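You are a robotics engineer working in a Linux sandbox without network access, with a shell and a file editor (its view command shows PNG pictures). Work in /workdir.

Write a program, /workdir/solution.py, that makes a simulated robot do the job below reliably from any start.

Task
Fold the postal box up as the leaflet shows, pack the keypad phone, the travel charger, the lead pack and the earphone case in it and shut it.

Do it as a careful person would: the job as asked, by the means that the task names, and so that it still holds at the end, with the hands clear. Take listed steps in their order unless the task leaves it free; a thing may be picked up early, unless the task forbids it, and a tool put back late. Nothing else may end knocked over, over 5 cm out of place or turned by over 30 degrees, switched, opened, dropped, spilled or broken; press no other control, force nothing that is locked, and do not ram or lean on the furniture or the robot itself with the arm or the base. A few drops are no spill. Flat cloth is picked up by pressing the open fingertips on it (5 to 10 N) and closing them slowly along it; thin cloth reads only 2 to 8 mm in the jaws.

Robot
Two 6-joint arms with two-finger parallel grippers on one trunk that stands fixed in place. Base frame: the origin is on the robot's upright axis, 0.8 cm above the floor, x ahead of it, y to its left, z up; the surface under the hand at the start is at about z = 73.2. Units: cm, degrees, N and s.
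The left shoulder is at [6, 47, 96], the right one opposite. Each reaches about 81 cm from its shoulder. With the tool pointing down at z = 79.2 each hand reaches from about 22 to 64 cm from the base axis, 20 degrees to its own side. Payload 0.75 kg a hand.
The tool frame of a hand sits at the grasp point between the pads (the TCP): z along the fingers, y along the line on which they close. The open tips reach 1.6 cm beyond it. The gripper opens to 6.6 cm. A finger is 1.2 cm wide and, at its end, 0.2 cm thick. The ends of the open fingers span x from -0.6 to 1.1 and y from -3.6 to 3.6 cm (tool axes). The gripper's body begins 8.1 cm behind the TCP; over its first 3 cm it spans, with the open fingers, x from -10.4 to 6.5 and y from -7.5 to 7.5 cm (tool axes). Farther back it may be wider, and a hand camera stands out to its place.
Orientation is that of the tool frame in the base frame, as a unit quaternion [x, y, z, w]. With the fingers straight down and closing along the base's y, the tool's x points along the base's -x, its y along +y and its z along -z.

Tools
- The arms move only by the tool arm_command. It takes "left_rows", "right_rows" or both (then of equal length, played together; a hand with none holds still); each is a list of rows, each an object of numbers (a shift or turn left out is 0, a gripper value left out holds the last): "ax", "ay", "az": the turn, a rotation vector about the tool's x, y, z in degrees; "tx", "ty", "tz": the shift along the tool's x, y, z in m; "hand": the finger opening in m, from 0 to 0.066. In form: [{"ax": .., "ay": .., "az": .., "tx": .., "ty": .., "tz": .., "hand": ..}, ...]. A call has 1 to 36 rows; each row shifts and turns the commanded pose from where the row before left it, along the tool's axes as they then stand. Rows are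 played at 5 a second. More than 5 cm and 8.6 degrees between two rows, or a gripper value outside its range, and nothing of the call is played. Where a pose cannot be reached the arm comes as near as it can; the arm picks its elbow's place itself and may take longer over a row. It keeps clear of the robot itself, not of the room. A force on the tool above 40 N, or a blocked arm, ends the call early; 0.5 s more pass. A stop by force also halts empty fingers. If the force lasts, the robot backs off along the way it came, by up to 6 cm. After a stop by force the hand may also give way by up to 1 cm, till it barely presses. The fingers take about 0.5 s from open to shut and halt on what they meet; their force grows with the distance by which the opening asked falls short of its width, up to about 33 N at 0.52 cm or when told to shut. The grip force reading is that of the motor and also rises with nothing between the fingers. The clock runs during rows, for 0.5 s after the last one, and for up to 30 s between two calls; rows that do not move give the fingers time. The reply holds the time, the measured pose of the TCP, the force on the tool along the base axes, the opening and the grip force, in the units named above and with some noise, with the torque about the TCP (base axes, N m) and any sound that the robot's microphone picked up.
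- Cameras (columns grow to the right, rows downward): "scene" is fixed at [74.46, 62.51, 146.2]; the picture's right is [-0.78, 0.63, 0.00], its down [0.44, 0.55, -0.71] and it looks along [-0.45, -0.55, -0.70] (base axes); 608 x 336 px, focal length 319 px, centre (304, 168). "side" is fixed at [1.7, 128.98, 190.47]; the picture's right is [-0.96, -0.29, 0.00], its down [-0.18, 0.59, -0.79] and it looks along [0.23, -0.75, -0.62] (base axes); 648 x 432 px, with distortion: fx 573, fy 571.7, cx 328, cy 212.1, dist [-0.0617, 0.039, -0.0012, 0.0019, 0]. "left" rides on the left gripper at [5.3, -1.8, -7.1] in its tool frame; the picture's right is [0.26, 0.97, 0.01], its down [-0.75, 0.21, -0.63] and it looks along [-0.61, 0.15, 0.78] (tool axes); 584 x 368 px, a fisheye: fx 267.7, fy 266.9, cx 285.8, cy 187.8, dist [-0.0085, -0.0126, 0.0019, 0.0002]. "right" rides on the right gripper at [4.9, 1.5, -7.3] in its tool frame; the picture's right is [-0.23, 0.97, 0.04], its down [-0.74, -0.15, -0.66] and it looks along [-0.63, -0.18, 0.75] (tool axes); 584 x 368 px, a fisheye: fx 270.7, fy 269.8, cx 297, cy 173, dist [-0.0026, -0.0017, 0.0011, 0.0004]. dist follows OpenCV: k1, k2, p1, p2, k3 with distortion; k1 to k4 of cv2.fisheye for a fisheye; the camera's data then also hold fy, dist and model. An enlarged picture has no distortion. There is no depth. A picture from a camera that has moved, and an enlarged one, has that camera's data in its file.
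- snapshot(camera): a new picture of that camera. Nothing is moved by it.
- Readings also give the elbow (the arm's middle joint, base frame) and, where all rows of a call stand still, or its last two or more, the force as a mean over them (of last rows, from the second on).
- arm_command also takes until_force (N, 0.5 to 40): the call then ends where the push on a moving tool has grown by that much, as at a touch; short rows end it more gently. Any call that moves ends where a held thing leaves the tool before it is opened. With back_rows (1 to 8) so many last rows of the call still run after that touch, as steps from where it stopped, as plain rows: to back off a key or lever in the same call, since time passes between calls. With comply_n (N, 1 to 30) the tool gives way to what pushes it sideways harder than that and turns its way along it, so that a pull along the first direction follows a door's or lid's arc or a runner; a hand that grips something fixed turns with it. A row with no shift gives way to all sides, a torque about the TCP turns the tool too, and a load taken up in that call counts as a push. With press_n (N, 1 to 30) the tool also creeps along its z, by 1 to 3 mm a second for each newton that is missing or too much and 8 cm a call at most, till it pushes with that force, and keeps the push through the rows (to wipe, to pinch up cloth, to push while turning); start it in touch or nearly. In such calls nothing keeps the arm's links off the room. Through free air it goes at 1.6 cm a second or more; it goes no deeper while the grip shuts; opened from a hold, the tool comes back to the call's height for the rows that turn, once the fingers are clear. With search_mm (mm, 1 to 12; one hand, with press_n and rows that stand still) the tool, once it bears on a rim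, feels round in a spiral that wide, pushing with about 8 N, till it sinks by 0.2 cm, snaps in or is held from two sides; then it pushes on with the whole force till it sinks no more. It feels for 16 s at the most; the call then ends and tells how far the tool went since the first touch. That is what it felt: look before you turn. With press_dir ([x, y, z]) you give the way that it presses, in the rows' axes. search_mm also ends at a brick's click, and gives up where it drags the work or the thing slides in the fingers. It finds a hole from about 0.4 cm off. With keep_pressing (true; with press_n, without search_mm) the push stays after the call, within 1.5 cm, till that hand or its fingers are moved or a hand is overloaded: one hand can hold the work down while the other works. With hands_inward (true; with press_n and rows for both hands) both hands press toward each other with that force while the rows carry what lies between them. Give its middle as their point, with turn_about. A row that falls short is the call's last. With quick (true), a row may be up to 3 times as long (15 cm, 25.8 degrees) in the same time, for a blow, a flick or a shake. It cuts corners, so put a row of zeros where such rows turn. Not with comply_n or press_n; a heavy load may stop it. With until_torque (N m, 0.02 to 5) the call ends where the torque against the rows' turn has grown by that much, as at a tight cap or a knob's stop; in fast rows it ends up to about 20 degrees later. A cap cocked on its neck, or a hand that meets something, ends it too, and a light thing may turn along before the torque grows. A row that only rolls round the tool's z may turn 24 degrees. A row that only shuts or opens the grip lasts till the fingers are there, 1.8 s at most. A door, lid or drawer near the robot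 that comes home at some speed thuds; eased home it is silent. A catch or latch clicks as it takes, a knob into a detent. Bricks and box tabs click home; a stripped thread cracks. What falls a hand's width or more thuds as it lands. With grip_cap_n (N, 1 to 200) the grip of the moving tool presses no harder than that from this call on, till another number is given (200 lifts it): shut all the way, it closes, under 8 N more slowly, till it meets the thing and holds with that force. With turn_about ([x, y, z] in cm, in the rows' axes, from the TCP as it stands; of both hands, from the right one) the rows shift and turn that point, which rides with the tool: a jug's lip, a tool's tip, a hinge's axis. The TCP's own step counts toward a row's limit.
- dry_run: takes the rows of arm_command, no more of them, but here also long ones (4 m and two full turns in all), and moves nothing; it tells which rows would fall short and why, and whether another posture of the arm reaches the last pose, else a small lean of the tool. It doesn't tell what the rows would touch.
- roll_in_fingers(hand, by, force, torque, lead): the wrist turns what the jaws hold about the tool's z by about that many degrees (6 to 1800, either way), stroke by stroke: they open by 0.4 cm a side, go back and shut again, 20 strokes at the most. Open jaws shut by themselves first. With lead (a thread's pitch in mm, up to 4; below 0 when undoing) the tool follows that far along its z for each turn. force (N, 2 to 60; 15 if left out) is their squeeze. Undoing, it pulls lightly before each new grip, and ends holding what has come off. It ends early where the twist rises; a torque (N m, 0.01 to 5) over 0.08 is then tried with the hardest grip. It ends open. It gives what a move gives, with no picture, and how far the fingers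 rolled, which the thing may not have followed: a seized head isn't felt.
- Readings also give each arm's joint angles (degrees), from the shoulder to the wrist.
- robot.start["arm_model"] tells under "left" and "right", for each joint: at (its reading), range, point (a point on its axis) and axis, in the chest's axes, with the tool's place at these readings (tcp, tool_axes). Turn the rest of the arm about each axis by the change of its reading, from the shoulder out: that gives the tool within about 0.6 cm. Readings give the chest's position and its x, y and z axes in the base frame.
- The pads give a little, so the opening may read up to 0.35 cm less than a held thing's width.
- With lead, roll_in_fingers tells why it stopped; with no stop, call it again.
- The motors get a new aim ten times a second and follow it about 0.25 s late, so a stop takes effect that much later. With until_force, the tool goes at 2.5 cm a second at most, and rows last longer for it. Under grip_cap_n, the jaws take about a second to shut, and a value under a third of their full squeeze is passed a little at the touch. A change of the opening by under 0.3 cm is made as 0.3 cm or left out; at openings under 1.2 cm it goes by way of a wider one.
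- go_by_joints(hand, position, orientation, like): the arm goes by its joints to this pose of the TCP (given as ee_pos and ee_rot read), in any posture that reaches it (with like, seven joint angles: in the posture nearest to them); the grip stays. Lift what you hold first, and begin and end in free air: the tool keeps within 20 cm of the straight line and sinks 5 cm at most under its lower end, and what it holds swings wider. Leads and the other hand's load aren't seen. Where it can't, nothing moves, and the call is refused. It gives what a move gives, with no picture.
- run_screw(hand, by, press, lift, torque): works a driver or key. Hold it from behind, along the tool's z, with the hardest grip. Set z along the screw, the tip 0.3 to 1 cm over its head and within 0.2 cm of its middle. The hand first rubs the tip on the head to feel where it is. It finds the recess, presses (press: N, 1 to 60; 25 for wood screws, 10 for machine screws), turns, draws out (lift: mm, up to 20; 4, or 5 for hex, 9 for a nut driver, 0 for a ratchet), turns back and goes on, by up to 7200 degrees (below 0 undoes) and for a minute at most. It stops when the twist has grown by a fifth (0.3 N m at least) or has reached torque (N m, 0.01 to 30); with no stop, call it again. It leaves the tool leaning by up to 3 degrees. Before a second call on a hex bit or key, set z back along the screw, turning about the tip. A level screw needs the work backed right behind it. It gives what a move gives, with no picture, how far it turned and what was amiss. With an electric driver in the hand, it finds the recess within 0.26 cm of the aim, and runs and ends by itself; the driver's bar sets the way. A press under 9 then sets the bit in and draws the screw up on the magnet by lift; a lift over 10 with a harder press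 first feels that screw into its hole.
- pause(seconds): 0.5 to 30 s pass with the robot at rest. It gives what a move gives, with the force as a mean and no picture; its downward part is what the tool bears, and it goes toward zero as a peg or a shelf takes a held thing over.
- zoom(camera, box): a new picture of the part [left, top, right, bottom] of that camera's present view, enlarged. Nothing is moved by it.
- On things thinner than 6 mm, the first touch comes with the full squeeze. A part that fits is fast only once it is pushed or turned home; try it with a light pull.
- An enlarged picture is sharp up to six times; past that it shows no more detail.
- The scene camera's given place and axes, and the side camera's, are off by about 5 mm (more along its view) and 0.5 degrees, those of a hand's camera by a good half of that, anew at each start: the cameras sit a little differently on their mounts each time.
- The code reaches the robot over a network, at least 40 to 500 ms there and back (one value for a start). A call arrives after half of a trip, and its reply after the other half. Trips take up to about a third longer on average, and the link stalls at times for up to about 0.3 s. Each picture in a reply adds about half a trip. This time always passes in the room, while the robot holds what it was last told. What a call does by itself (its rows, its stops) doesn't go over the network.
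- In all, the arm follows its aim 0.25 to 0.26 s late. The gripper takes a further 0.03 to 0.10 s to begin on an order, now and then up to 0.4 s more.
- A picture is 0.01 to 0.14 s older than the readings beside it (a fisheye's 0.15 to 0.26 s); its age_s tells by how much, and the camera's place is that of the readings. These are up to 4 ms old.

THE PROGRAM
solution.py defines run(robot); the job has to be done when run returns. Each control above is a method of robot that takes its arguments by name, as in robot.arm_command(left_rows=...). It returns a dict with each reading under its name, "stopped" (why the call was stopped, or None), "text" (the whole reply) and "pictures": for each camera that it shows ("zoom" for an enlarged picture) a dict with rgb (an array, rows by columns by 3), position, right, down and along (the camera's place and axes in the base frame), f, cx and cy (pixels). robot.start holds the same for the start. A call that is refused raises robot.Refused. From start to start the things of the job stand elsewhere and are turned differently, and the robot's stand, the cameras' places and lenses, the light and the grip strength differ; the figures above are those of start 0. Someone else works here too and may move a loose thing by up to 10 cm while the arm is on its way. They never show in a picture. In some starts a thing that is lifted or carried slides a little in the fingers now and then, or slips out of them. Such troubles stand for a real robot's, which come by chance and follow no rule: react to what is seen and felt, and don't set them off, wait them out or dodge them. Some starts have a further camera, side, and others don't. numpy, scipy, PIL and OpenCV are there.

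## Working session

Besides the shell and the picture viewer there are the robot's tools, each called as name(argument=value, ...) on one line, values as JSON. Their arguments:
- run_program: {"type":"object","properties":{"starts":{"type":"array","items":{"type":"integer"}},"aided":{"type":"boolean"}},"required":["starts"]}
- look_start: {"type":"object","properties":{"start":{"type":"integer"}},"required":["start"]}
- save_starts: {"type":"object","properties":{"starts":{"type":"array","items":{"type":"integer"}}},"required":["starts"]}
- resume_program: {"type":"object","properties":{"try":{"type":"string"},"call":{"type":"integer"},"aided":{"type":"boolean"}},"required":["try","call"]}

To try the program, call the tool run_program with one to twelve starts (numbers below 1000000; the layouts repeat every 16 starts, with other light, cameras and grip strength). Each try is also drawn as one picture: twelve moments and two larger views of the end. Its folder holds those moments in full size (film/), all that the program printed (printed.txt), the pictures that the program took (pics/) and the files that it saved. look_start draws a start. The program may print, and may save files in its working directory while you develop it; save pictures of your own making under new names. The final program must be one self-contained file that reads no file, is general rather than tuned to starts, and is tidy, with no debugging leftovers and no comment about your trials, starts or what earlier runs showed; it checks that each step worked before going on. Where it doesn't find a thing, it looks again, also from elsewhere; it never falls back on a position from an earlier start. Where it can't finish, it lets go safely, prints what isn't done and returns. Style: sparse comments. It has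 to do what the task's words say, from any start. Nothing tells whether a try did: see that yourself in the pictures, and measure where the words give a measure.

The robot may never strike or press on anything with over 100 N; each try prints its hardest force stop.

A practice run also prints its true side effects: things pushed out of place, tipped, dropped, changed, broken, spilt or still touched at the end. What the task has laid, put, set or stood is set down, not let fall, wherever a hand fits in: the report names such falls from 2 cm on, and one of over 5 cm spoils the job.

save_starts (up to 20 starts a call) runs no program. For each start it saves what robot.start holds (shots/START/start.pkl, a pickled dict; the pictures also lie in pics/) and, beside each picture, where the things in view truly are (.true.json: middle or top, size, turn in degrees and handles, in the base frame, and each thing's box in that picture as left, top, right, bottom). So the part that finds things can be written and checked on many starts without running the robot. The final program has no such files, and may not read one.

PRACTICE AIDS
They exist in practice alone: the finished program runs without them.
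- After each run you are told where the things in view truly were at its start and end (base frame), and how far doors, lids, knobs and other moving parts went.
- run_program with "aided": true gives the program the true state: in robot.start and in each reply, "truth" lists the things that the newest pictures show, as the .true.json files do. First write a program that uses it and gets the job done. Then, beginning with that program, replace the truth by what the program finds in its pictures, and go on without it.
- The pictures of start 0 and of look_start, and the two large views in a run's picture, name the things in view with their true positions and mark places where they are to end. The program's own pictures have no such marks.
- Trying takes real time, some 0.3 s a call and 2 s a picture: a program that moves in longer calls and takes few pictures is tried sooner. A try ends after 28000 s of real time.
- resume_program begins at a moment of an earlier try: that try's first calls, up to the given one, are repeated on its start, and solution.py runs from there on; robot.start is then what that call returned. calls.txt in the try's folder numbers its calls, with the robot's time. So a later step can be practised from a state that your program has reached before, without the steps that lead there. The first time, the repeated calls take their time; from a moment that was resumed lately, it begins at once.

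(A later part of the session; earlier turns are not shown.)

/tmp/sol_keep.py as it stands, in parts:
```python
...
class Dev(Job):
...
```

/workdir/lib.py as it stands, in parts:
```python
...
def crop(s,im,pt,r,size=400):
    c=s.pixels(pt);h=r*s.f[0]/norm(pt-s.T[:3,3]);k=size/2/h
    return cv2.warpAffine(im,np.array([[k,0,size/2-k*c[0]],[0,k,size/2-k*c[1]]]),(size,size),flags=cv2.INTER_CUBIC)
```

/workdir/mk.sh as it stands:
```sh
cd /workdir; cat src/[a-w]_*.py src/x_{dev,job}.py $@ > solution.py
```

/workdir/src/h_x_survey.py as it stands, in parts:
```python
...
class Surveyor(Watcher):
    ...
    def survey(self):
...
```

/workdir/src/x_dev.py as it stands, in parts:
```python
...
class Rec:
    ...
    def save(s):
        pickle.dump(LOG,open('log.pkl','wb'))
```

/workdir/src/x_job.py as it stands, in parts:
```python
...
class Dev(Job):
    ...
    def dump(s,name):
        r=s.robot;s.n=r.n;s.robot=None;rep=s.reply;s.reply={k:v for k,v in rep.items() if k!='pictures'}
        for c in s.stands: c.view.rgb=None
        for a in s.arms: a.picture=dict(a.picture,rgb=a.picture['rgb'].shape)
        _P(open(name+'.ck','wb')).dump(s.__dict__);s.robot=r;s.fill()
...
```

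View /tmp/a.png

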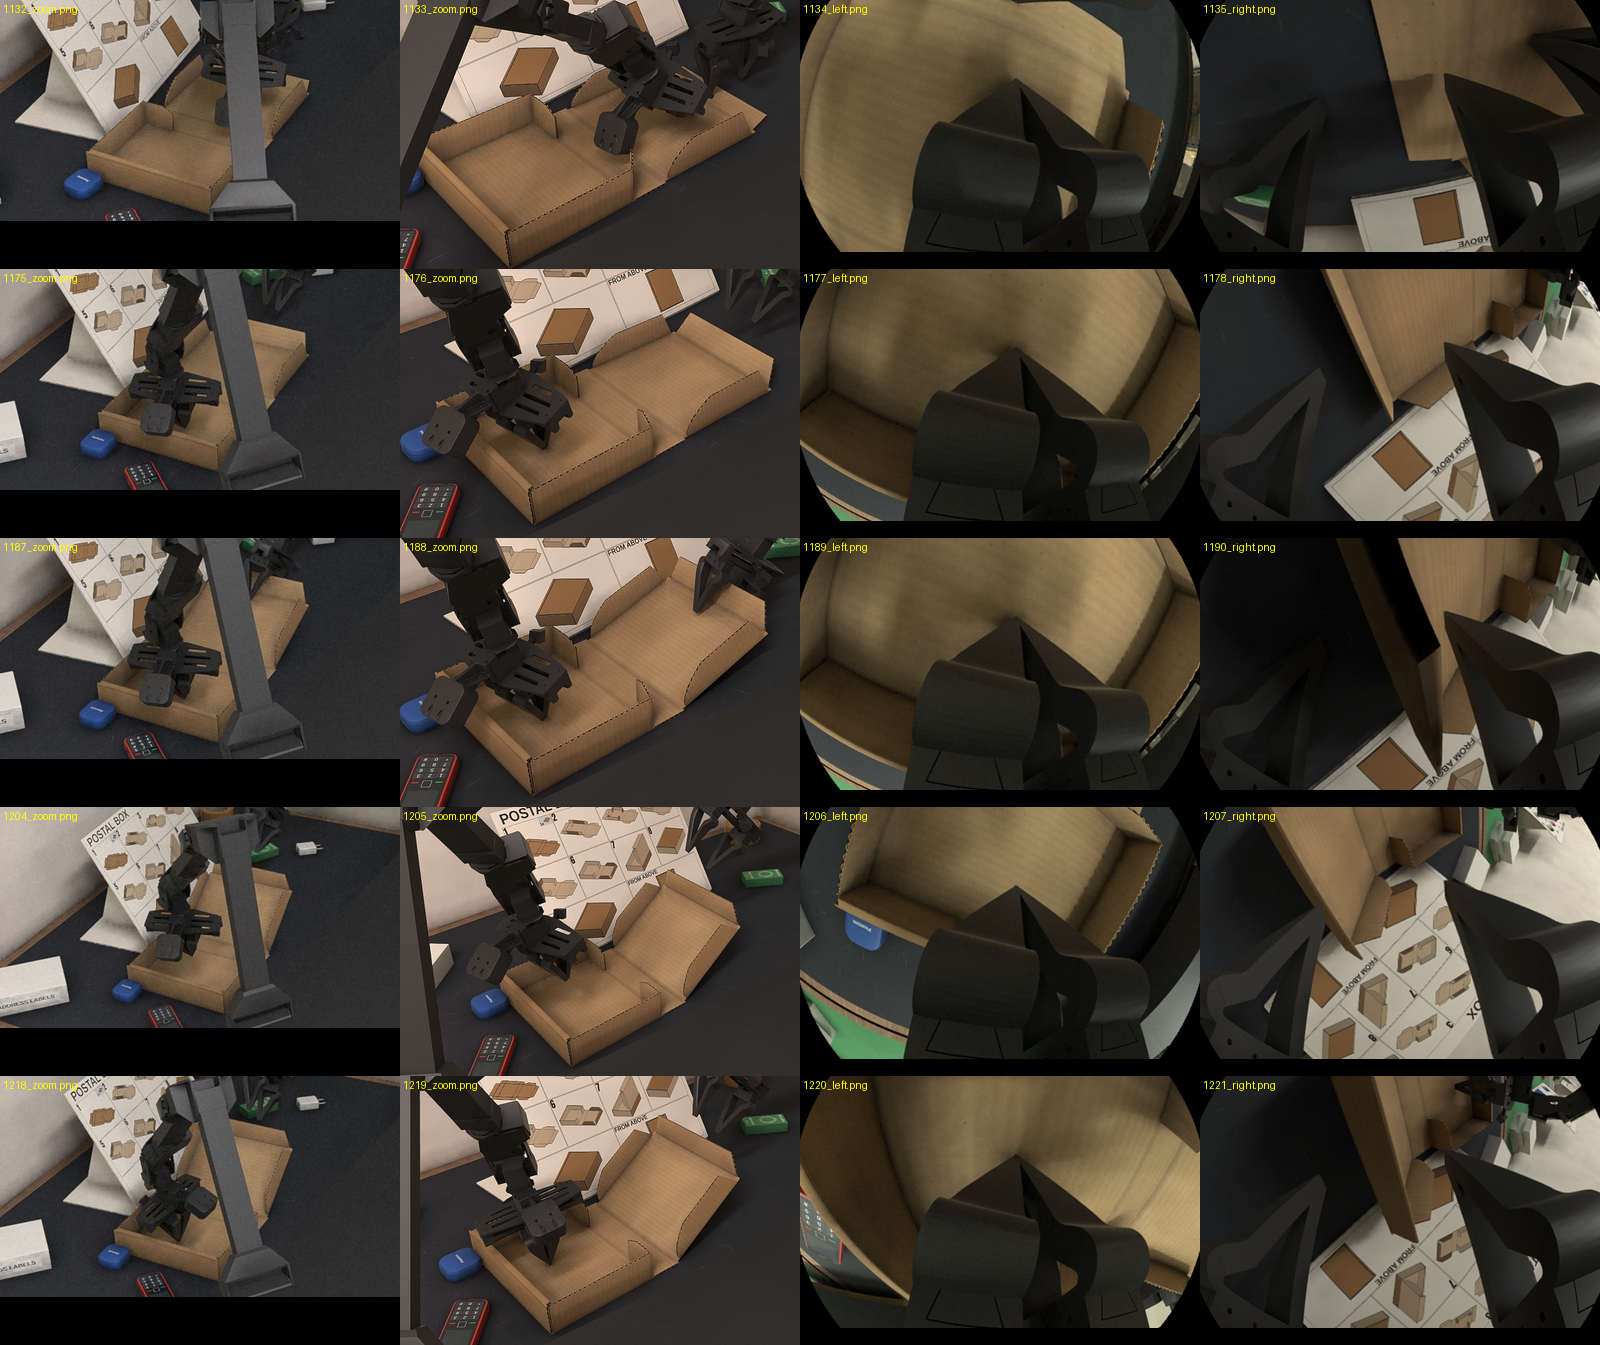

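```bash
cd /workdir && for f in $(grep -l "Lid back" runs/*/dev.txt | tail -60); do echo -n "$f: "; awk '/Lid back/{p=1} /DONE raise_back/{p=0} p' $f | grep -E "^    \." | sed -E 's/.*back [-0-9]+\/([-0-9na]+) lid [-0-9]+\/([-0-9na]+).*/\1,\2/' | grep -v '\.' | tr '\n' ' '; echo; done | cut -c1-200
```

```text
runs/087_start105/dev.txt: 41,12 21,2 36,8 54,10 73,10 90,11 90,29 38,9 
runs/087_start106/dev.txt: 41,13 21,2 36,8 54,10 74,10 90,10 90,29 40,10 
runs/087_start107/dev.txt: 37,14 nan,2 34,9 52,11 73,11 90,10 91,23 36,9 
runs/087_start109/dev.txt: 42,12 22,2 36,8 54,10 74,10 90,11 90,30 39,10 
runs/087_start97/dev.txt: 38,13 19,2 34,8 53,11 73,10 90,10 90,30 36,15 
runs/087_start99/dev.txt: nan,12 22,2 37,8 54,10 74,10 90,10 90,28 90,28 90,28 39,10 
runs/089_start105/dev.txt: nan,13 nan,2 nan,8 52,10 72,10 90,10 90,30 nan,10 46,10 62,13 82,10 92,6 
runs/089_start107/dev.txt: 40,13 21,2 36,9 54,11 73,10 90,10 90,29 90,39 39,14 
runs/089_start108/dev.txt: 40,13 20,2 35,8 54,11 73,11 90,10 90,30 38,10 
runs/089_start109/dev.txt: nan,13 nan,2 nan,8 54,10 74,10 90,10 90,28 nan,10 
runs/089_start110/dev.txt: nan,13 nan,2 nan,8 nan,11 73,11 90,10 91,29 nan,14 
runs/089_start111/dev.txt: 38,13 nan,2 34,8 53,11 72,11 90,10 90,30 36,15 
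runs/089_start112/dev.txt: 40,13 20,2 35,8 52,11 71,11 90,10 90,29 36,15 
runs/089_start114/dev.txt: nan,13 nan,2 nan,8 54,10 74,10 90,10 90,30 nan,10 
runs/089_start118/dev.txt: nan,13 nan,2 nan,8 nan,10 74,10 90,11 90,29 nan,10 
runs/093_start129/dev.txt: 38,14 nan,2 35,8 53,11 74,11 90,10 90,30 36,15 
runs/093_start131/dev.txt: 44,12 nan,2 nan,7 55,10 74,10 90,10 90,28 90,29 nan,10 
runs/093_start132/dev.txt: 42,13 21,2 36,8 55,10 74,10 90,10 90,29 37,9 
runs/093_start133/dev.txt: 43,12 21,2 36,7 53,10 73,10 90,11 90,29 39,10 
runs/093_start135/dev.txt: 42,13 21,2 36,8 54,10 74,10 90,11 90,30 36,16 
runs/093_start136/dev.txt: 41,13 nan,2 36,8 54,10 74,10 90,10 90,29 39,10 
runs/093_start137/dev.txt: 40,13 nan,2 36,8 54,11 74,11 92,7 
runs/093_start138/dev.txt: 43,13 nan,2 38,7 55,10 74,10 90,10 
runs/093_start143/dev.txt: 43,12 nan,2 37,8 55,10 74,10 90,10 90,28 90,28 39,10 
runs/094_start148/dev.txt: 40,13 nan,2 34,8 52,11 72,11 90,10 90,18 37,4 
runs/094_start155/dev.txt: 38,13 nan,2 nan,8 52,11 72,11 88,10 90,17 nan,3 
runs/094_start157/dev.txt: 41,13 nan,2 nan,8 56,10 75,10 91,10 92,16 
runs/097_start160/dev.txt: 39,13 20,2 34,8 54,11 73,11 90,11 90,16 35,1 
runs/097_start161/dev.txt: 39,13 nan,2 34,8 54,11 74,11 90,11 90,16 37,2 
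runs/097_start162/dev.txt: 39,13 20,2 34,8 52,10 72,10 88,10 90,16 37,1 
runs/097_start163/dev.txt: nan,12 nan,2 nan,7 55,10 73,10 90,11 90,15 40,0 
runs/097_start164/dev.txt: 40,13 nan,2 36,8 54,11 74,11 90,11 90,15 nan,1 
runs/097_start165/dev.txt: 43,13 nan,2 37,8 55,10 74,10 90,11 90,15 37,0 
runs/097_start167/dev.txt: 38,13 20,2 34,8 53,11 73,11 90,11 90,16 36,1 
runs/102_start168/dev.txt: 39,13 nan,2 35,8 53,11 73,10 91,10 91,15 37,0 
runs/102_start169/dev.txt: 39,13 nan,2 35,8 54,11 75,10 90,12 90,16 36,2 
runs/102_start170/dev.txt: 41,12 nan,2 nan,8 54,11 74,11 90,11 90,15 nan,1 
runs/102_start171/dev.txt: 38,13 nan,2 33,8 51,11 70,11 87,10 91,13 91,13 91,13 39,0 
runs/102_start172/dev.txt: 39,13 19,2 34,8 52,11 72,11 90,10 90,15 36,0 
runs/102_start173/dev.txt: 38,14 nan,2 34,8 53,11 74,11 90,11 90,16 nan,1 
runs/102_start174/dev.txt: 38,13 nan,2 34,8 53,10 74,10 90,10 91,11 91,11 91,11 39,0 
runs/102_start175/dev.txt: 40,13 nan,2 35,8 54,11 74,10 90,10 90,15 37,1 
runs/106_start1200/dev.txt: 41,13 nan,2 36,8 54,10 74,10 90,11 91,16 37,2 
runs/106_start1207/dev.txt: 39,12 nan,2 35,8 54,11 74,11 91,10 91,11 91,11 91,11 40,0 
runs/106_start1209/dev.txt: 41,12 nan,2 35,8 53,10 72,10 87,10 90,15 37,1 
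runs/106_start1212/dev.txt: 39,13 19,2 35,8 53,11 73,11 90,11 90,16 36,1 
runs/106_start1214/dev.txt: 38,13 19,2 35,9 53,11 74,11 90,10 91,11 91,11 91,12 40,0 
runs/106_start1217/dev.txt: 43,12 22,2 37,8 55,10 75,10 90,10 90,15 38,0 
runs/110_start512002/dev.txt: nan,12 22,2 37,7 56,10 76,10 90,11 90,15 38,1 
runs/110_start608003/dev.txt: 38,13 nan,2 33,8 50,11 70,11 87,11 90,15 36,1 
runs/110_start704004/dev.txt: 39,13 20,2 35,8 53,11 74,10 90,11 90,16 36,1 
runs/110_start896007/dev.txt: 41,13 20,2 36,8 54,10 74,10 90,11 90,15 36,1 
runs/111_start3203/dev.txt: 43,12 nan,2 37,8 55,10 75,10 90,11 90,15 36,1 
runs/111_start3204/dev.txt: 38,13 20,2 34,8 54,11 74,11 90,10 91,12 91,11 91,11 40,0 
runs/111_start3205/dev.txt: 40,13 20,2 36,8 55,10 74,10 90,11 91,15 37,0 
runs/111_start3207/dev.txt: 39,13 20,2 35,8 53,11 73,11 90,10 90,15 36,-0 
runs/111_start3208/dev.txt: 38,13 nan,2 nan,8 53,11 73,11 90,10 90,15 nan,1 
runs/111_start3210/dev.txt: 43,12 nan,2 37,8 56,10 75,10 90,10 90,14 90,14 90,15 40,1 
runs/111_start3212/dev.txt: 39,13 20,2 35,9 54,11 74,11 90,10 90,15 37,0 
runs/111_start3214/dev.txt: 38,13 nan,2 nan,8 50,11 70,11 90,6 92,9 92,9 
```

```bash
cd /workdir && for s in 350000 350017 350034 350051 350085 350102 350119; do echo "== $s"; cat runs/116_start$s/printed.txt | cut -c1-150; done; cat src/h_y_handle.py; cat endcheck.py
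```

```text
== 350000
== 350017
trying again: stopped in row 4 (right hand): the force on the tool passed its limit at 40 N (the readings are from after the stop); the commanded pose
== 350034
== 350051
== 350085
trying again: the wing+ does not come up
trying again: stopped in row 7 (left hand): the force on the tool passed its limit at 40 N (the readings are from after the stop); the commanded pose 
== 350102
trying again: the wing+ does not come up
== 350119


FREE = np.zeros(6)


class Handler(Surveyor):
    """Brings a hand to its work, and takes the things from one place to another."""

    def gather(self):
        for arm in self.arms:
            if arm.drift > 0.01 and not any(each.engaged for each in self.arms):
                self.realign(arm)
                if arm.drift > 0.2:
                    self.park(arm)
                    self.realign(arm)

    def hover(self, arm, T, opening):
        self.gather()
        self.travel(arm, self.box.place @ T @ shift(z=-7), opening)

    def descend(self, arm, T, short=1.2):
        arm.engaged = True
        self.move(arm, self.box.place @ T @ shift(z=-short))
        self.settle(arm)
        self.move(arm, self.box.place @ T, step=short / 3)

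    def press(self, arm, T, force):
        self.hover(arm, T, 0)
        self.descend(arm, T)
        self.move(arm, arm.goal, wrench(-min(force, 18) * Z, TIP_Z * arm.goal[:3, 2]))
        if force > 18:
            most = min(26 / norm(arm.force), 4.9 / arm.give(arm.aim, arm.push)[1], force / 18)
            self.move(arm, arm.goal, arm.push * max(most, 0.9))

    def withdraw(self, arm):
        if not arm.engaged:
            return
        if arm.push.any():
            self.move(arm, arm.goal, FREE)
        self.move(arm, arm.goal @ shift(z=[-1.5, -7]), step=1.6)
        arm.engaged, arm.bias = False, FREE

    def release(self):
        """The hand that presses harder leaves last."""
        for arm in sorted(self.arms, key=lambda arm: -arm.push[2]):
            with suppress(Failed, self.robot.Refused):
                self.withdraw(arm)

    def clear_hands(self):
        self.release()
        for arm in self.arms:
            with suppress(Failed, self.robot.Refused):
                self.park(arm)

    def pick(self, p, item):
        arm = p.arm
        T = item.place @ Put.grip(p)
        self.gather()
        self.travel(arm, T @ shift(1 + 0.35 * item.size[0], 0, -11), WIDE, rest=2)
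        sight = self.snap(arm)
        seen = self.find_item(item.name, [sight], item.on_edge) or sight.shows(item)
        far, wide = gap(item.place, self.items[item.name].place)
        if not seen or far > 1.2 or 15 < wide % 90 < 75:
            raise Failed(f'the {item.name} has moved')
        for T in T @ shift(y=[0, 0.5, -0.5]):
            arm.bias = FREE
            self.move(arm, shift(z=item.size[2] + 3) @ T)
            self.descend(arm, inv(self.box.place) @ shift(z=item.size[2] - 1.3) @ T, 1.8)
            self.settle(arm, 0.5, 1)
            if (arm.pose - arm.goal)[2, 3] < 0.55:
                break
        else:
            raise Failed(f'the fingers do not get round the {item.name}')
        self.move(arm, T, step=0.4)
        self.jaws(arm, 0, rest=5, grip_cap_n=9)
        if abs(arm.opening - item.size[1]) > 1.3:
            raise Failed(f'the {item.name} is not in the jaws')
        arm.load = self.items[item.name] = item

    def flight(self, arm, target, grip):
        """The hand's poses on the lowest easy way of its load, bowed round what stands high and turning either way."""
        item, t = arm.load, np.linspace(0, 1, 25)
        straight = np.array([blend(item.place, target, share) for share in t])
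        card, panels = apply(self.box.place, self.box.points()), self.box.solids(None, self.box.place)

        def way(bow, extra):
            places = shift(bow * sin(180 * t)) @ straight @ turn(Z, extra * t)
            off, tops = outside_by(item.outline(), apply(inv(places), card)), card[:, 2] - self.table
            heights = np.maximum(np.where(off < 3.5, tops + 1.3, 3.3), np.where(off < 9, tops - 5, 0)).max(1)
            poses = shift(z=heights) @ places @ grip
            cost, q = self.hand_cost(arm, poses, WIDE, panels, room=1, but=item)
            cost += short_of(-outside_by(self.top, places[:, :3, 3]), 4) + 0.05 * heights
            return cost.max() + 0.003 * np.abs(np.diff(q, axis=0)).sum(), poses

        return min((way(*option) for option in product((0, -5, -10, -16, 5, 10), (0, 360, -360))), key=lambda entry: entry[0])[1]

    def fly(self, arm, target, grip):
        self.move(arm, self.flight(arm, target, grip), step=1.6, angle=7)
        self.settle(arm)
        arm.load.place = target
        if arm.opening < 1:
            raise Failed(f'the {arm.load.name} has slipped out')

    def transfer(self, p, item, target, boxed=False):
        """Takes a thing to a target; one in the box goes with the box if that is moved meanwhile."""
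        arm, grip, slot = p.arm, Put.grip(p), inv(self.box.place) @ target
        self.park(self.other(arm))
        try:
            self.pick(p, item)
            self.move(arm, shift(z=0.8) @ arm.goal, step=0.4)
            self.fly(arm, target, grip)
            if boxed:
                self.look()
                target = self.box.place @ slot
                if gap(item.place, target)[0] > 0.5:
                    self.fly(arm, target, grip)
            self.move(arm, shift(z=[2.5, 0.6]) @ target @ grip, step=1)
            self.settle(arm, 0.2, 1)
            self.move(arm, shift(z=-0.1) @ target @ grip, step=0.25)
            self.jaws(arm, arm.opening + 0.7, rest=2)
        finally:
            if arm.load:
                spot = arm.pose @ inv(grip)
                item.place = shift(*spot[:2, 3], self.table) @ turn(Z, heading(spot))
            self.let_go(arm)

    def let_go(self, arm):
        """Sets down what the hand still holds, and lifts the fingers clear."""
        held, arm.load = arm.load and arm.asked == 0 and arm.opening > 1, None
        if held:
            self.move(arm, shift(z=self.table + 2.2 - arm.goal[2, 3]) @ arm.goal, step=0.5)
        if arm.engaged:
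            self.jaws(arm, arm.asked or arm.opening + 1, grip_cap_n=200)
            self.move(arm, shift(z=[2.5, 8]) @ arm.goal, step=1.2)
        arm.engaged, arm.bias = False, FREE

    def in_reach(self, item):
        return self.by_either(lambda arm, p: self.hand_cost(arm, item.place @ Put.grip(p), WIDE, [], but=item)[0], Put.ranges).fault < 0.7

    def set_aside(self, name, taken):
        """Moves a thing to within easy reach and away from the points that the work will take up."""
        item, card = self.locate(name), np.vstack([apply(self.box.place, self.box.points()), *taken])

        def place(p):
            return shift(p.dx, p.dy) @ item.place @ turn(Z, p.yaw)

        def cost(arm, p):
            middle = place(p)[:, :3, 3]
            free = [norm(middle[:, None, :2] - card[:, :2]).min(1) - 2, distance(self.things(item) + self.fixtures, middle), -outside_by(self.top, middle)]
            total = sum(self.grasp_cost(arm, item, T @ Put.grip(p), self.box.place) for T in (item.place, place(p)))
            return total + 0.2 * short_of(57, norm((middle - arm.kin.shoulder)[:, :2])) + short_of(np.min(free, 0), item.size[0] / 2 + 3)

        p = self.by_either(cost, dict(dx=(-30, 0, 30), dy=(-40, 0, 40), yaw=(-90, 0, 90), **Fetch.ranges), 40, self.stance(Fetch(item)))
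        if self.grasp_cost(p.arm, item, item.place @ Put.grip(p), self.box.place) < 2 and p.fault < 5:
            self.transfer(p, item, place(p))
import sys,glob,os
from mont import mont
out=sys.argv[1]; files=[]
for d in sys.argv[2:]:
    ps=sorted(glob.glob(d+'/pics/*.png'),key=lambda f:int(os.path.basename(f).split('_')[0]))
    hand=[('left' in os.path.basename(p) or 'right' in os.path.basename(p)) for p in ps]
    num=[int(os.path.basename(p).split('_')[0]) for p in ps]
    # last run of >=4 single hand pictures followed by a zoom
    k=[i for i in range(4,len(ps)-1) if all(hand[i-2:i+1]) and 'zoom' in ps[i+1] and num[i]-num[i-1]>1 and num[i-1]-num[i-2]>1][-1]
    zs=[p for p in ps if 'zoom' in p]
    files+=[ps[k],ps[k+1],zs[-1],ps[-1]]
mont(files,out,4,400)
```

```bash
cd /workdir && P=runs/116_start350068/pics; python3 - <<'E'
from PIL import Image
P='/workdir/runs/116_start350068/pics/'
fs=[('1133_zoom',(.25,.25,.8,.85)),('1176_zoom',(.25,.2,.8,.8)),('1188_zoom',(.25,.25,.8,.85)),('1205_zoom',(.35,.4,.85,.95)),('1207_right',(.3,0,.75,.5)),('1854_zoom',(.3,.35,.85,.95))]
m=Image.new('RGB',(1800,900))
for k,(f,b) in enumerate(fs):
    i=Image.open(P+f+'.png').convert('RGB');w,h=i.size;print(i.size)
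    i=i.crop((b[0]*w,b[1]*h,b[2]*w,b[3]*h)).resize((600,450),Image.LANCZOS).point(lambda v:min(255,v*1.6))
    m.paste(i,(600*(k%3),450*(k//3)))
m.save('/tmp/a.png')
E
```

```text
(648, 436)
(648, 436)
(648, 436)
(648, 436)
(584, 368)
(648, 436)
```

View /tmp/a.png

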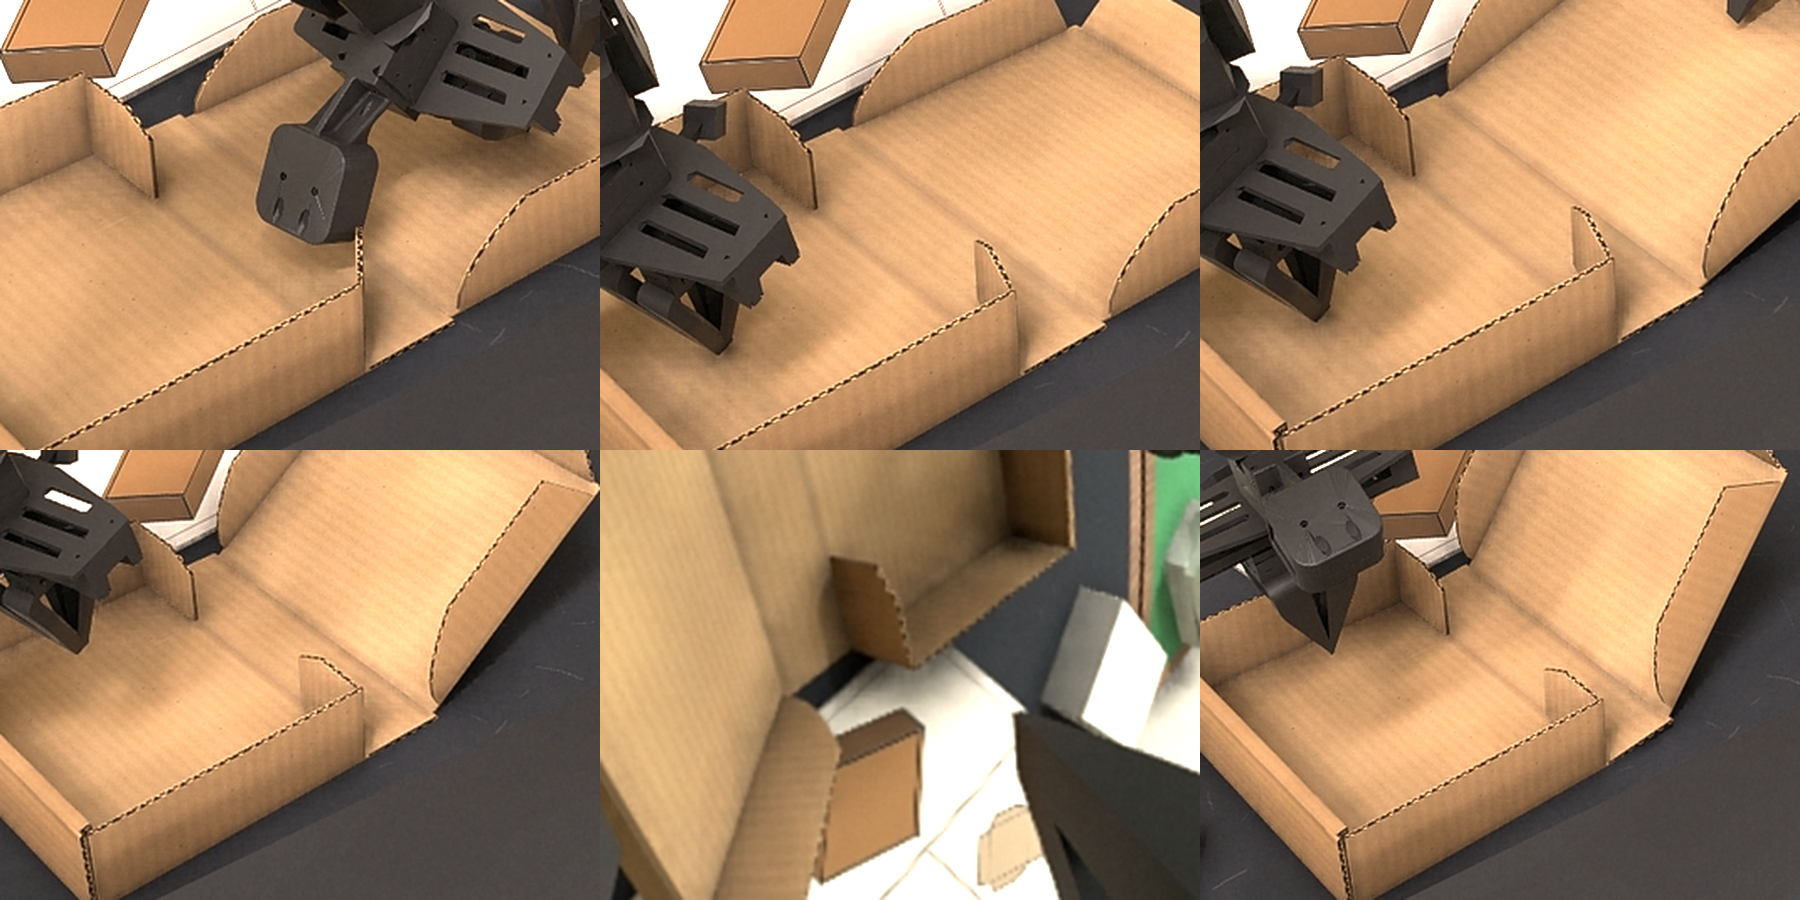

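```bash
cd /workdir && cat src/d_arm.py src/e_rig.py
```

```text
TIP_Z, WIDE = 1.65, 6.6
FINGER_CUTS = np.array([(TIP_Z, -0.22, 0.78, 0.0, 0.17), (-3.0, -2.0, 1.85, 0.48, 2.25), (-4.8, -2.7, 2.8, 0.66, 2.7),
                        (-7.2, -2.0, 2.0, 0.75, 2.75)])


def finger_points():
    rows = []
    for z in (TIP_Z, 0.9, 0.1, -0.9, -1.9, -3.0, -4.0, -4.8, -6.0, -7.2):
        x0, x1, y0, y1 = (np.interp(-z, -FINGER_CUTS[:, 0], column) for column in FINGER_CUTS.T[1:])
        rows.append(block((x0, x1), (y0, y1), [z]))
    return np.vstack(rows)


FINGER = finger_points()
HOUSINGS = [block((-1.85, 1.85), np.linspace(-7.5, 7.5, 7), (-7.2, -10)),
            block((-11, -8, -5, -2), (-2.7, 0, 2.7), (-9.5, -14)),
            block((3.5, 6.5), (-3.3, 0, 3.3), (-7, -9.5)),
            block((-3.5, 3.5), (-3.5, 3.5), (-11, -14, -17, -20, -23))]
HAND_BALLS = np.array([(0, y, -8.6, 2.3) for y in (-6, -3, 0, 3, 6)] + [(-8.3, 0, -11.8, 3.7), (-4, 0, -11.8, 3.5),
                      (4.7, 0, -8.3, 3.0), (0, 0, -12, 4.2), (0, 0, -16, 4.2)])
FINGER_BALLS = np.array([(0.3, 0.3, 0.9, 0.9), (0.1, 0.9, -1.3, 1.6), (0, 1.6, -4.5, 2.6)])


def fingers(opening):
    one = FINGER + (0, opening / 2, 0)
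    return [one, one * (1, -1, 1)]


def wrench(force, lever=np.zeros(3)):
    return np.concatenate(np.broadcast_arrays(force, np.cross(lever, force)), -1)


class Arm:
    """One arm: maps between its readings and the true tool pose, and makes up for its soft joints."""

    FRICTION = np.array([0.25, 0.58, 0.3, 0.15, 0.08, 0.33])
    STIFFNESS = np.array([43, 265, 227, 10, 37, 10.4]) * 100
    MOST_GIVE = 5.8
    SPREAD = np.repeat((0.4, 0.006, 0.7, 2.0, 0.35, 0.005), 3)
    EASY = np.array([(-40, 115), (-45, 62), (34, 150), (-120, 120), (16, 112), (-163, 163)], float)

    def __init__(self, start, side):
        self.side, self.sign = side, 1 if side == 'left' else -1
        self.kin = Kinematics(start, side)
        self.errors, self.gains = np.zeros(18), np.ones(3)
        self.read(start)
        self.picture = start['pictures'][side]
        self.camera = inv(self.reading) @ View(self.picture).T
        self.asked = self.opening
        self.engaged, self.load, self.drift = False, None, 0
        self.restart()

    def read(self, reply):
        self.reading = pose(Rotation.from_quat(reply[self.side + '_ee_rot']).as_matrix(), reply[self.side + '_ee_pos'])
        self.q = self.kin.inverse(self.reading)
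        self.opening, self.posture = reply[self.side + '_grip_width'], reply[self.side + '_joint angles']
        self.force = np.array(reply.get(self.side + '_mean force', reply[self.side + '_force']))

    def restart(self):
        self.command, self.aim = self.reading, self.q
        self.push = self.way = self.strain = self.bias = np.zeros(6)

    def mount(self, errors=None):
        errors = self.errors if errors is None else errors
        return pose(p=self.kin.shoulder) @ twist(errors) @ pose(p=-self.kin.shoulder)

    def true_pose(self, q, errors=None):
        errors = self.errors if errors is None else errors
        return self.mount(errors) @ self.kin.forward(q + errors[..., 6:12])

    def camera_pose(self, q, errors=None):
        errors = self.errors if errors is None else errors
        return self.true_pose(q, errors) @ self.camera @ twist(errors[..., 12:])

    def joints(self, T):
        return self.kin.inverse(inv(self.mount()) @ T) - self.errors[6:12]

    @property
    def pose(self):
        return self.true_pose(self.q)

    @property
    def goal(self):
        return self.true_pose(self.aim)

    def awkward(self, q):
        return 0.15 * (short_of(q, self.EASY[:, 0]) + short_of(self.EASY[:, 1], q)).sum(-1)

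    def balls(self, q, opening):
        T, _, joints = self.kin.chain(q + self.errors[6:12])
        one = FINGER_BALLS + (0, opening / 2, 0, 0)
        hand = np.vstack([one, one * (1, -1, 1, 1), HAND_BALLS])
        t = np.linspace(0, 1, 7)[:, None]
        links = [joints[..., a:a + 1, :] * (1 - t) + joints[..., b:b + 1, :] * t for a, b in ((4, 2), (2, 1))]
        centres = np.concatenate([apply(T, hand[:, :3])] + links, -2)
        return apply(self.mount(), centres), np.r_[hand[:, 3], [4.0] * 7, [5.5] * 7]

    def give(self, q, push):
        """How far the joints, and the tool with them, yield under a push."""
        J = self.kin.jacobian(q)
        strain = (J * push[..., None, :]).sum(-1) / self.STIFFNESS
        return np.degrees(strain), norm((J[..., :3] * strain[..., None]).sum(-2))

    def digs_in(self, way):
        """Whether a tip that sticks on the table bears down the harder as it is led that way."""
        J = self.kin.jacobian(self.aim) @ wrench(np.eye(3), TIP_Z * self.goal[:3, 2]).T
        return np.linalg.solve(J.T / self.STIFFNESS @ J, way)[2] < 0

    def order(self, q, push, opening):
        """The pose to command so that the joints come to q against their friction and a push."""
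        strain, far = self.give(q, push)
        strain = strain * self.MOST_GIVE / max(far, self.MOST_GIVE)
        self.way = np.clip(self.way + (q - self.aim) / 0.08 + (strain - self.strain) / 0.4, -1, 1)
        self.aim, self.push, self.strain = q, push, strain
        if opening is not None:
            self.asked = opening = min(max(float(opening), 0.0), WIDE)
        low, high = self.kin.limits.T
        return self.kin.forward(np.clip(q + strain + self.way * self.FRICTION + self.bias, low + 0.7, high - 0.7)), opening

    def divided(self, orders):
        here, pieces = self.command, []
        for there, opening in orders:
            far, wide = gap(here, there)
            count = int(max(far / 4.6, wide / 8.2)) + 1
            pieces += [(blend(here, there, i / count), None) for i in range(1, count)] + [(there, opening)]
            here = there
        return pieces

    def rows(self, orders, count):
        rows = []
        for there, opening in orders[:count]:
            step, self.command = inv(self.command) @ there, there
            values = [*step[:3, 3] / 100, *np.degrees(rotvec(step[:3, :3]))] + ([] if opening is None else [round(opening / 100, 5)])
            rows.append(dict(zip(('tx', 'ty', 'tz', 'ax', 'ay', 'az', 'hand'), map(float, values))))
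        return rows + [{'tx': 0.0}] * (count - len(rows))


PLATFORM = prism(rectangle(-40, 17, -90, 90), 77.5, 83.3)


class Rig:
    """Both arms, what stands around them, and the moves that they can make."""

    def __init__(self, robot):
        self.robot = robot
        self.arms = [Arm(robot.start, side) for side in SIDES]
        self.reply = robot.start
        self.random = np.random.default_rng(1)
        self.box = None
        self.table = 74.0
        self.top = rectangle(30, 60, -50, 50)
        self.fixtures, self.walls = [], []
        self.items, self.packed = {}, {}
        self.heard, self.baffled = '', False

    def other(self, arm):
        return self.arms[1 - self.arms.index(arm)]

    def send(self, tracks, rest=0, **options):
        """Plays each arm's list of (joints, push, opening)."""
        orders = {arm: [arm.order(*step) for step in track + track[-1:] * rest] for arm, track in tracks.items()}
        while any(orders.values()):
            orders = {arm: arm.divided(order) for arm, order in orders.items()}
            count = min(max(map(len, orders.values())), 36)
            self.reply = self.robot.arm_command(**{arm.side + '_rows': arm.rows(order, count) for arm, order in orders.items()},
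                                                **options)
            lines, stop = self.reply['text'].split('\n'), self.reply['stopped']
            self.heard += ''.join(line for line in lines if 'click' in line)
            for arm in self.arms:
                arm.read(self.reply)
                short = stop or any('short by' in line and line.startswith(arm.side) for line in lines)
                arm.drift += 1 if short else 0.002 * (arm in orders)
            if stop and 'left the tool' in stop and not any(arm.load for arm in self.arms):
                # A wall that folds away from a finger counts as lost, too.
                count = int(re.search(r'\d+|$', stop)[0] or count)
                for arm in self.arms:
                    orders[arm], arm.command = orders.get(arm, [])[count:] or [(arm.command, arm.asked)], arm.reading
                continue
            if stop:
                for arm in self.arms:
                    arm.restart()
                raise Failed(stop)
            orders = {arm: order[count:] for arm, order in orders.items()}

    def track(self, arm, poses, push=None, opening=None, step=1.5, angle=5.0):
        """Straight pieces through the poses; push and opening are one value or one for each pose."""
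        poses = np.reshape(poses, (-1, 4, 4))
        pushes = np.broadcast_to(arm.push if push is None else push, (len(poses), 6))
        openings = np.broadcast_to(opening, len(poses))
        here, load, track = arm.goal, arm.push, []
        for there, new, width in zip(poses, pushes, openings):
            far, wide = gap(here, there)
            count = int(max(far / step, wide / angle, np.abs(arm.give(arm.aim, new - load)[0]).max() / 1.5)) + 1
            for t in np.arange(1, count + 1) / count:
                track.append((arm.joints(blend(here, there, t)), load + t * (new - load), width))
            here, load = there, new
        return track

    def move(self, arm, poses, push=None, opening=None, step=1.5, angle=5.0, **options):
        self.send({arm: self.track(arm, poses, push, opening, step, angle)}, **options)

    def jaws(self, arm, opening, rest=1, **options):
        self.send({arm: [(arm.aim, arm.push, opening)]}, rest, **options)

    def settle(self, arm, within=0.12, tries=2):
        for _ in range(tries):
            far, wide = gap(arm.pose, arm.goal)
            if far < within and wide < 4 * within:
                break
            miss = np.clip(arm.aim - arm.q, -1.5, 1.5)
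            arm.bias, arm.way = arm.bias + 0.65 * miss, np.clip(arm.way + miss / 0.15, -1, 1)
            self.send({arm: [(arm.aim, arm.push, None)]})

    def things(self, but=None):
        return [item.solid for item in self.items.values() if item is not but]

    def scenery(self):
        return self.fixtures + [PLATFORM] + self.box.solids(None, self.box.place)

    def hand_cost(self, arm, T, opening, panels, frame=np.eye(4), room=-0.15, but=None):
        """How far a hand's pose is from easy reach and free room; the fingers may come within room."""
        q = arm.joints(T)
        shape = np.vstack(fingers(opening) + HOUSINGS)
        margin = np.clip(room + 0.2 * (-0.5 - shape[:, 2]), room, max(room, 1.0))
        pts = apply(T, shape)
        low = pts[..., 2].reshape(-1, len(shape)).min(0) < self.table + 13
        cost = arm.awkward(q) + short_of(pts[..., 2] - self.table, margin).max(-1)
        cost += short_of(distance([PLATFORM], pts[..., low, :]), 1.8).max(-1, initial=0)
        cost += short_of(distance(self.things(but), pts[..., low, :]), 0.6).max(-1, initial=0)
        cost += short_of(distance(self.fixtures + self.walls, pts), 1.8).max(-1)
        cost += 2 * short_of(distance(panels, apply(inv(frame) @ T, shape)), margin).max(-1)
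        return cost, q

    @staticmethod
    def crowding(first, second):
        apart = norm(first[0][..., :, None, :] - second[0][..., None, :, :]) - first[1][:, None] - second[1]
        return short_of(apart, 2.8).max((-1, -2))

    def search(self, cost_of, ranges, rounds=22, size=48, hint=None):
        """The cheapest values by differential evolution; a range is (low, liked, high) or a pair of choices."""
        low, liked, high = (np.array([r[i] for r in ranges.values()], float) for i in (0, -2, -1))
        free = np.array([len(r) == 3 for r in ranges.values()])
        draw = self.random

        def rated(batch):
            batch = np.where(free, np.clip(batch, low, high), np.where(abs(batch - low) < abs(batch - high), low, high))
            fault = cost_of(SimpleNamespace(**dict(zip(ranges, batch.T))))
            return np.c_[fault + 0.5 * (free * ((batch - liked) / (high - low)) ** 2).sum(1), fault, batch]

        anywhere = draw.uniform(low, high, (4 * size, len(low)))
        batch = np.where(free, liked + (anywhere - liked) * draw.uniform(0.2, 1, (4 * size, 1)), anywhere)
        batch[0] = [getattr(hint, name, value) for name, value in zip(ranges, liked)]
        kept = rated(batch)
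        kept = kept[np.argsort(kept[:, 0])[:size]]
        for _ in range(rounds):
            own = kept[:, 2:]
            good, first, second = (own[draw.integers(0, count, size)] for count in (size // 6, size, size))
            mixed = own + draw.uniform(0.4, 0.9, (size, 1)) * (good - own + first - second)
            tried = rated(np.where(draw.random(own.shape) < 0.8, mixed, own))
            kept = np.where(tried[:, :1] < kept[:, :1], tried, kept)
            kept = kept[np.argsort(kept[:, 0])]
        return SimpleNamespace(**dict(zip(ranges, kept[0, 2:])), fault=kept[0, 1], score=kept[0, 0])

    def route_cost(self, arm, corners, opening):
        """The hand trails and cuts corners, so it needs more room the farther it is from the route's ends."""
        t = np.linspace(0, 1, 11)[:, None]
        q = np.concatenate([a[..., None, :] * (1 - t) + b[..., None, :] * t for a, b in zip(corners, corners[1:])], -2)
        T, other = arm.true_pose(q), self.other(arm)
        away = np.minimum(*(norm((T - T[..., [end], :, :])[..., :3, 3]) for end in (0, -1)))
        pts = apply(T, np.vstack([finger[::3] for finger in fingers(opening)] + HOUSINGS))
        room = np.minimum(distance(self.scenery() + self.things() + self.walls, pts), pts[..., 2] - self.table).min(-1)
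        crowding = self.crowding(arm.balls(q, opening), other.balls(other.aim, other.opening))
        return (short_of(room, np.minimum(1.2 + 0.3 * away, 4.5)) ** 2 / 4 + crowding).sum(-1)

    def route(self, arm, goal, opening):
        """The corners of a way in joint angles, and how far it is from free."""
        way, fault = [goal], self.route_cost(arm, np.linspace(arm.aim, goal, 4), opening)
        bends = np.array([(0.3, 0, 0, 6), (0.7, 0, 0, 6)])
        for spread in np.linspace(1, 0.4, 9):
            if fault < 0.05:
                break
            tried = bends[:, None] + spread * self.random.normal(0, (0.2, 6, 7, 6), (2, 24, 4))
            T = pose(p=tried[..., 1:]) @ arm.true_pose(arm.aim + tried[..., :1].clip(0, 1) * (goal - arm.aim))
            corners = np.array(np.broadcast_arrays(arm.aim, *arm.joints(T), goal))
            faults = self.route_cost(arm, corners, opening) + 100 * arm.awkward(corners[1:3]).sum(0)
            best = np.argmin(faults + 0.002 * norm(np.diff(corners, axis=0)).sum(0))
            if faults[best] < 0.95 * fault:
                way, fault, bends = list(corners[1:, best]), faults[best], tried[:, best]
        return way, fault

    def realign(self, arm):
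        """The robot's commanded pose drifts from the one reckoned here, most where a row falls short; this sets it anew."""
        with suppress(self.robot.Refused):
            arm.read(self.robot.go_by_joints(hand=arm.side, position=arm.reading[:3, 3].tolist(), like=arm.posture,
                                             orientation=Rotation.from_matrix(arm.reading[:3, :3]).as_quat().tolist()))
            arm.restart()
            arm.drift = 0

    def travel(self, arm, T, opening=None, rest=0):
        """Goes through free air to a pose."""
        goal, width, other = arm.joints(T), arm.opening if opening is None else opening, self.other(arm)
        if arm.drift >= 1 and not other.engaged:
            self.realign(arm)
        corners, fault = self.route(arm, goal, width)
        if fault > 0.3 and not other.engaged and gap(other.goal, self.home(other))[0] > 2 and gap(T, self.home(arm))[0] > 2:
            self.park(other)
            corners, fault = self.route(arm, goal, width)
        track = []
        for a, b in zip([arm.aim] + corners, corners):
            poses = arm.kin.forward(np.linspace(a, b, 9))
            far, wide = np.max([gap(A, B) for A, B in zip(poses, poses[1:])], 0) * 8
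            count = int(max(far / 4.0, wide / 7.5, np.abs(b - a).max() / 10)) + 2
            steps = np.minimum(np.minimum(np.arange(count), np.arange(count)[::-1]) + 1, 2)
            track += [(a + (b - a) * t, np.zeros(6), opening) for t in np.cumsum(steps) / steps.sum()]
        self.send({arm: track}, rest)

    def home(self, arm):
        return pose(rot(Z, -30 * arm.sign) @ DOWN, (32, 36 * arm.sign, 95))

    def park(self, arm):
        self.travel(arm, self.home(arm), WIDE, rest=1)
```

```bash
cd /workdir && cat > /tmp/m.py <<'E'
def main(robot):
    J=Dev(robot);J.survey();J.dump('surveyed')
E
bash mk.sh /tmp/m.py
```

```text
(no output)
```

run_program(starts=[350068], aided=true)

```text
start 350068: the program ran to its end; ended at 131 s after 73 calls; force stops 0; side effects: none; picture: runs/117_start350068/film.png
truly, at the start (base frame, cm): postal box middle [31.4, -5.3, 74.6], turned 155.0 degrees; keypad phone middle [34.4, 35.5, 75.2], turned 55.0 degrees; postal box inside top [31.3, -5.4, 74.7], turned 155.0 degrees; travel charger middle [45.7, -45.8, 75.5], turned 134.0 degrees; lead pack middle [48.8, -36.0, 75.5], turned 154.0 degrees; earphone case middle [48.8, 23.0, 75.5], turned -8.0 degrees; postal box left back ear middle [39.0, -21.0, 74.6], turned to 0.0 degrees (shut 90.0, open 0.0); postal box left lid wing middle [33.5, -30.6, 74.6], turned to 0.0 degrees (shut 90.0, open 0.0); postal box left side middle [43.7, -11.0, 74.6], turned to 0.0 degrees (shut 90.0, open 0.0); postal box back wall middle [26.7, -15.3, 74.6], turned to -0.0 degrees (shut 90.0, open 0.0); postal box lid middle [22.2, -25.0, 74.6], turned to -0.0 degrees (shut 90.0, open 0.0); postal box right front ear middle [23.8, 10.7, 74.6], turned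 to -0.0 degrees (shut 90.0, open 0.0); postal box front wall middle [36.1, 4.8, 74.6], turned to -0.0 degrees (shut 90.0, open 0.0); postal box wall top middle [37.2, 7.4, 74.6], turned to -0.0 degrees (shut 90.0, open 0.0); postal box lid flap middle [18.0, -34.2, 74.6], turned to 0.0 degrees (shut 90.0, open 0.0); postal box inner wall middle [38.4, 9.8, 74.6], turned to -0.0 degrees (shut 90.0, open 0.0)
truly, at the end (base frame, cm): postal box middle [31.4, -5.3, 74.6], turned 155.0 degrees; keypad phone middle [34.4, 35.5, 75.2], turned 55.0 degrees; postal box inside top [31.3, -5.4, 74.7], turned 155.0 degrees; travel charger middle [45.7, -45.8, 75.5], turned 134.0 degrees; lead pack middle [48.8, -36.0, 75.5], turned 154.0 degrees; earphone case middle [48.8, 23.0, 75.5], turned -8.0 degrees; postal box left lid wing middle [33.5, -30.6, 74.6], turned to 0.0 degrees (shut 90.0, open 0.0); postal box left back ear middle [39.0, -21.0, 74.6], turned to 0.0 degrees (shut 90.0, open 0.0); postal box right front ear middle [23.8, 10.7, 74.6], turned to -0.0 degrees (shut 90.0, open 0.0); postal box inner wall middle [38.4, 9.8, 74.6], turned to -0.0 degrees (shut 90.0, open 0.0); postal box wall top middle [37.2, 7.4, 74.6], turned to -0.0 degrees (shut 90.0, open 0.0); postal box lid flap middle [18.0, -34.2, 74.6], turned to 0.0 degrees (shut 90.0, open 0.0); postal box lid middle [22.2, -25.0, 74.6], turned to -0.0 degrees (shut 90.0, open 0.0); postal box front wall middle [36.1, 4.8, 74.6], turned to -0.0 degrees (shut 90.0, open 0.0); postal box left side middle [43.7, -11.0, 74.6], turned to 0.0 degrees (shut 90.0, open 0.0); brown tape roll middle [79.4, -49.7, 76.7], turned -26.0 degrees
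truly, parts that move: postal box left back ear turns from 90 (shut) to 0 (open) degrees: 0 at the start, 0 to 0 on the way, 0 at the end; postal box left lid wing turns from 90 (shut) to 0 (open) degrees: 0 at the start, 0 to 0 on the way, 0 at the end; postal box left side turns from 90 (shut) to 0 (open) degrees: 0 at the start, 0 to 0 on the way, 0 at the end; postal box back wall turns from 90 (shut) to 0 (open) degrees: -0 at the start, -0 to -0 on the way, -0 at the end; postal box lid turns from 90 (shut) to 0 (open) degrees: -0 at the start, -0 to -0 on the way, -0 at the end; postal box right front ear turns from 90 (shut) to 0 (open) degrees: -0 at the start, -0 to -0 on the way, -0 at the end; postal box front wall turns from 90 (shut) to 0 (open) degrees: -0 at the start, -0 to -0 on the way, -0 at the end; postal box wall top turns from 90 (shut) to 0 (open) degrees: -0 at the start, -0 to -0 on the way, -0 at the end
```

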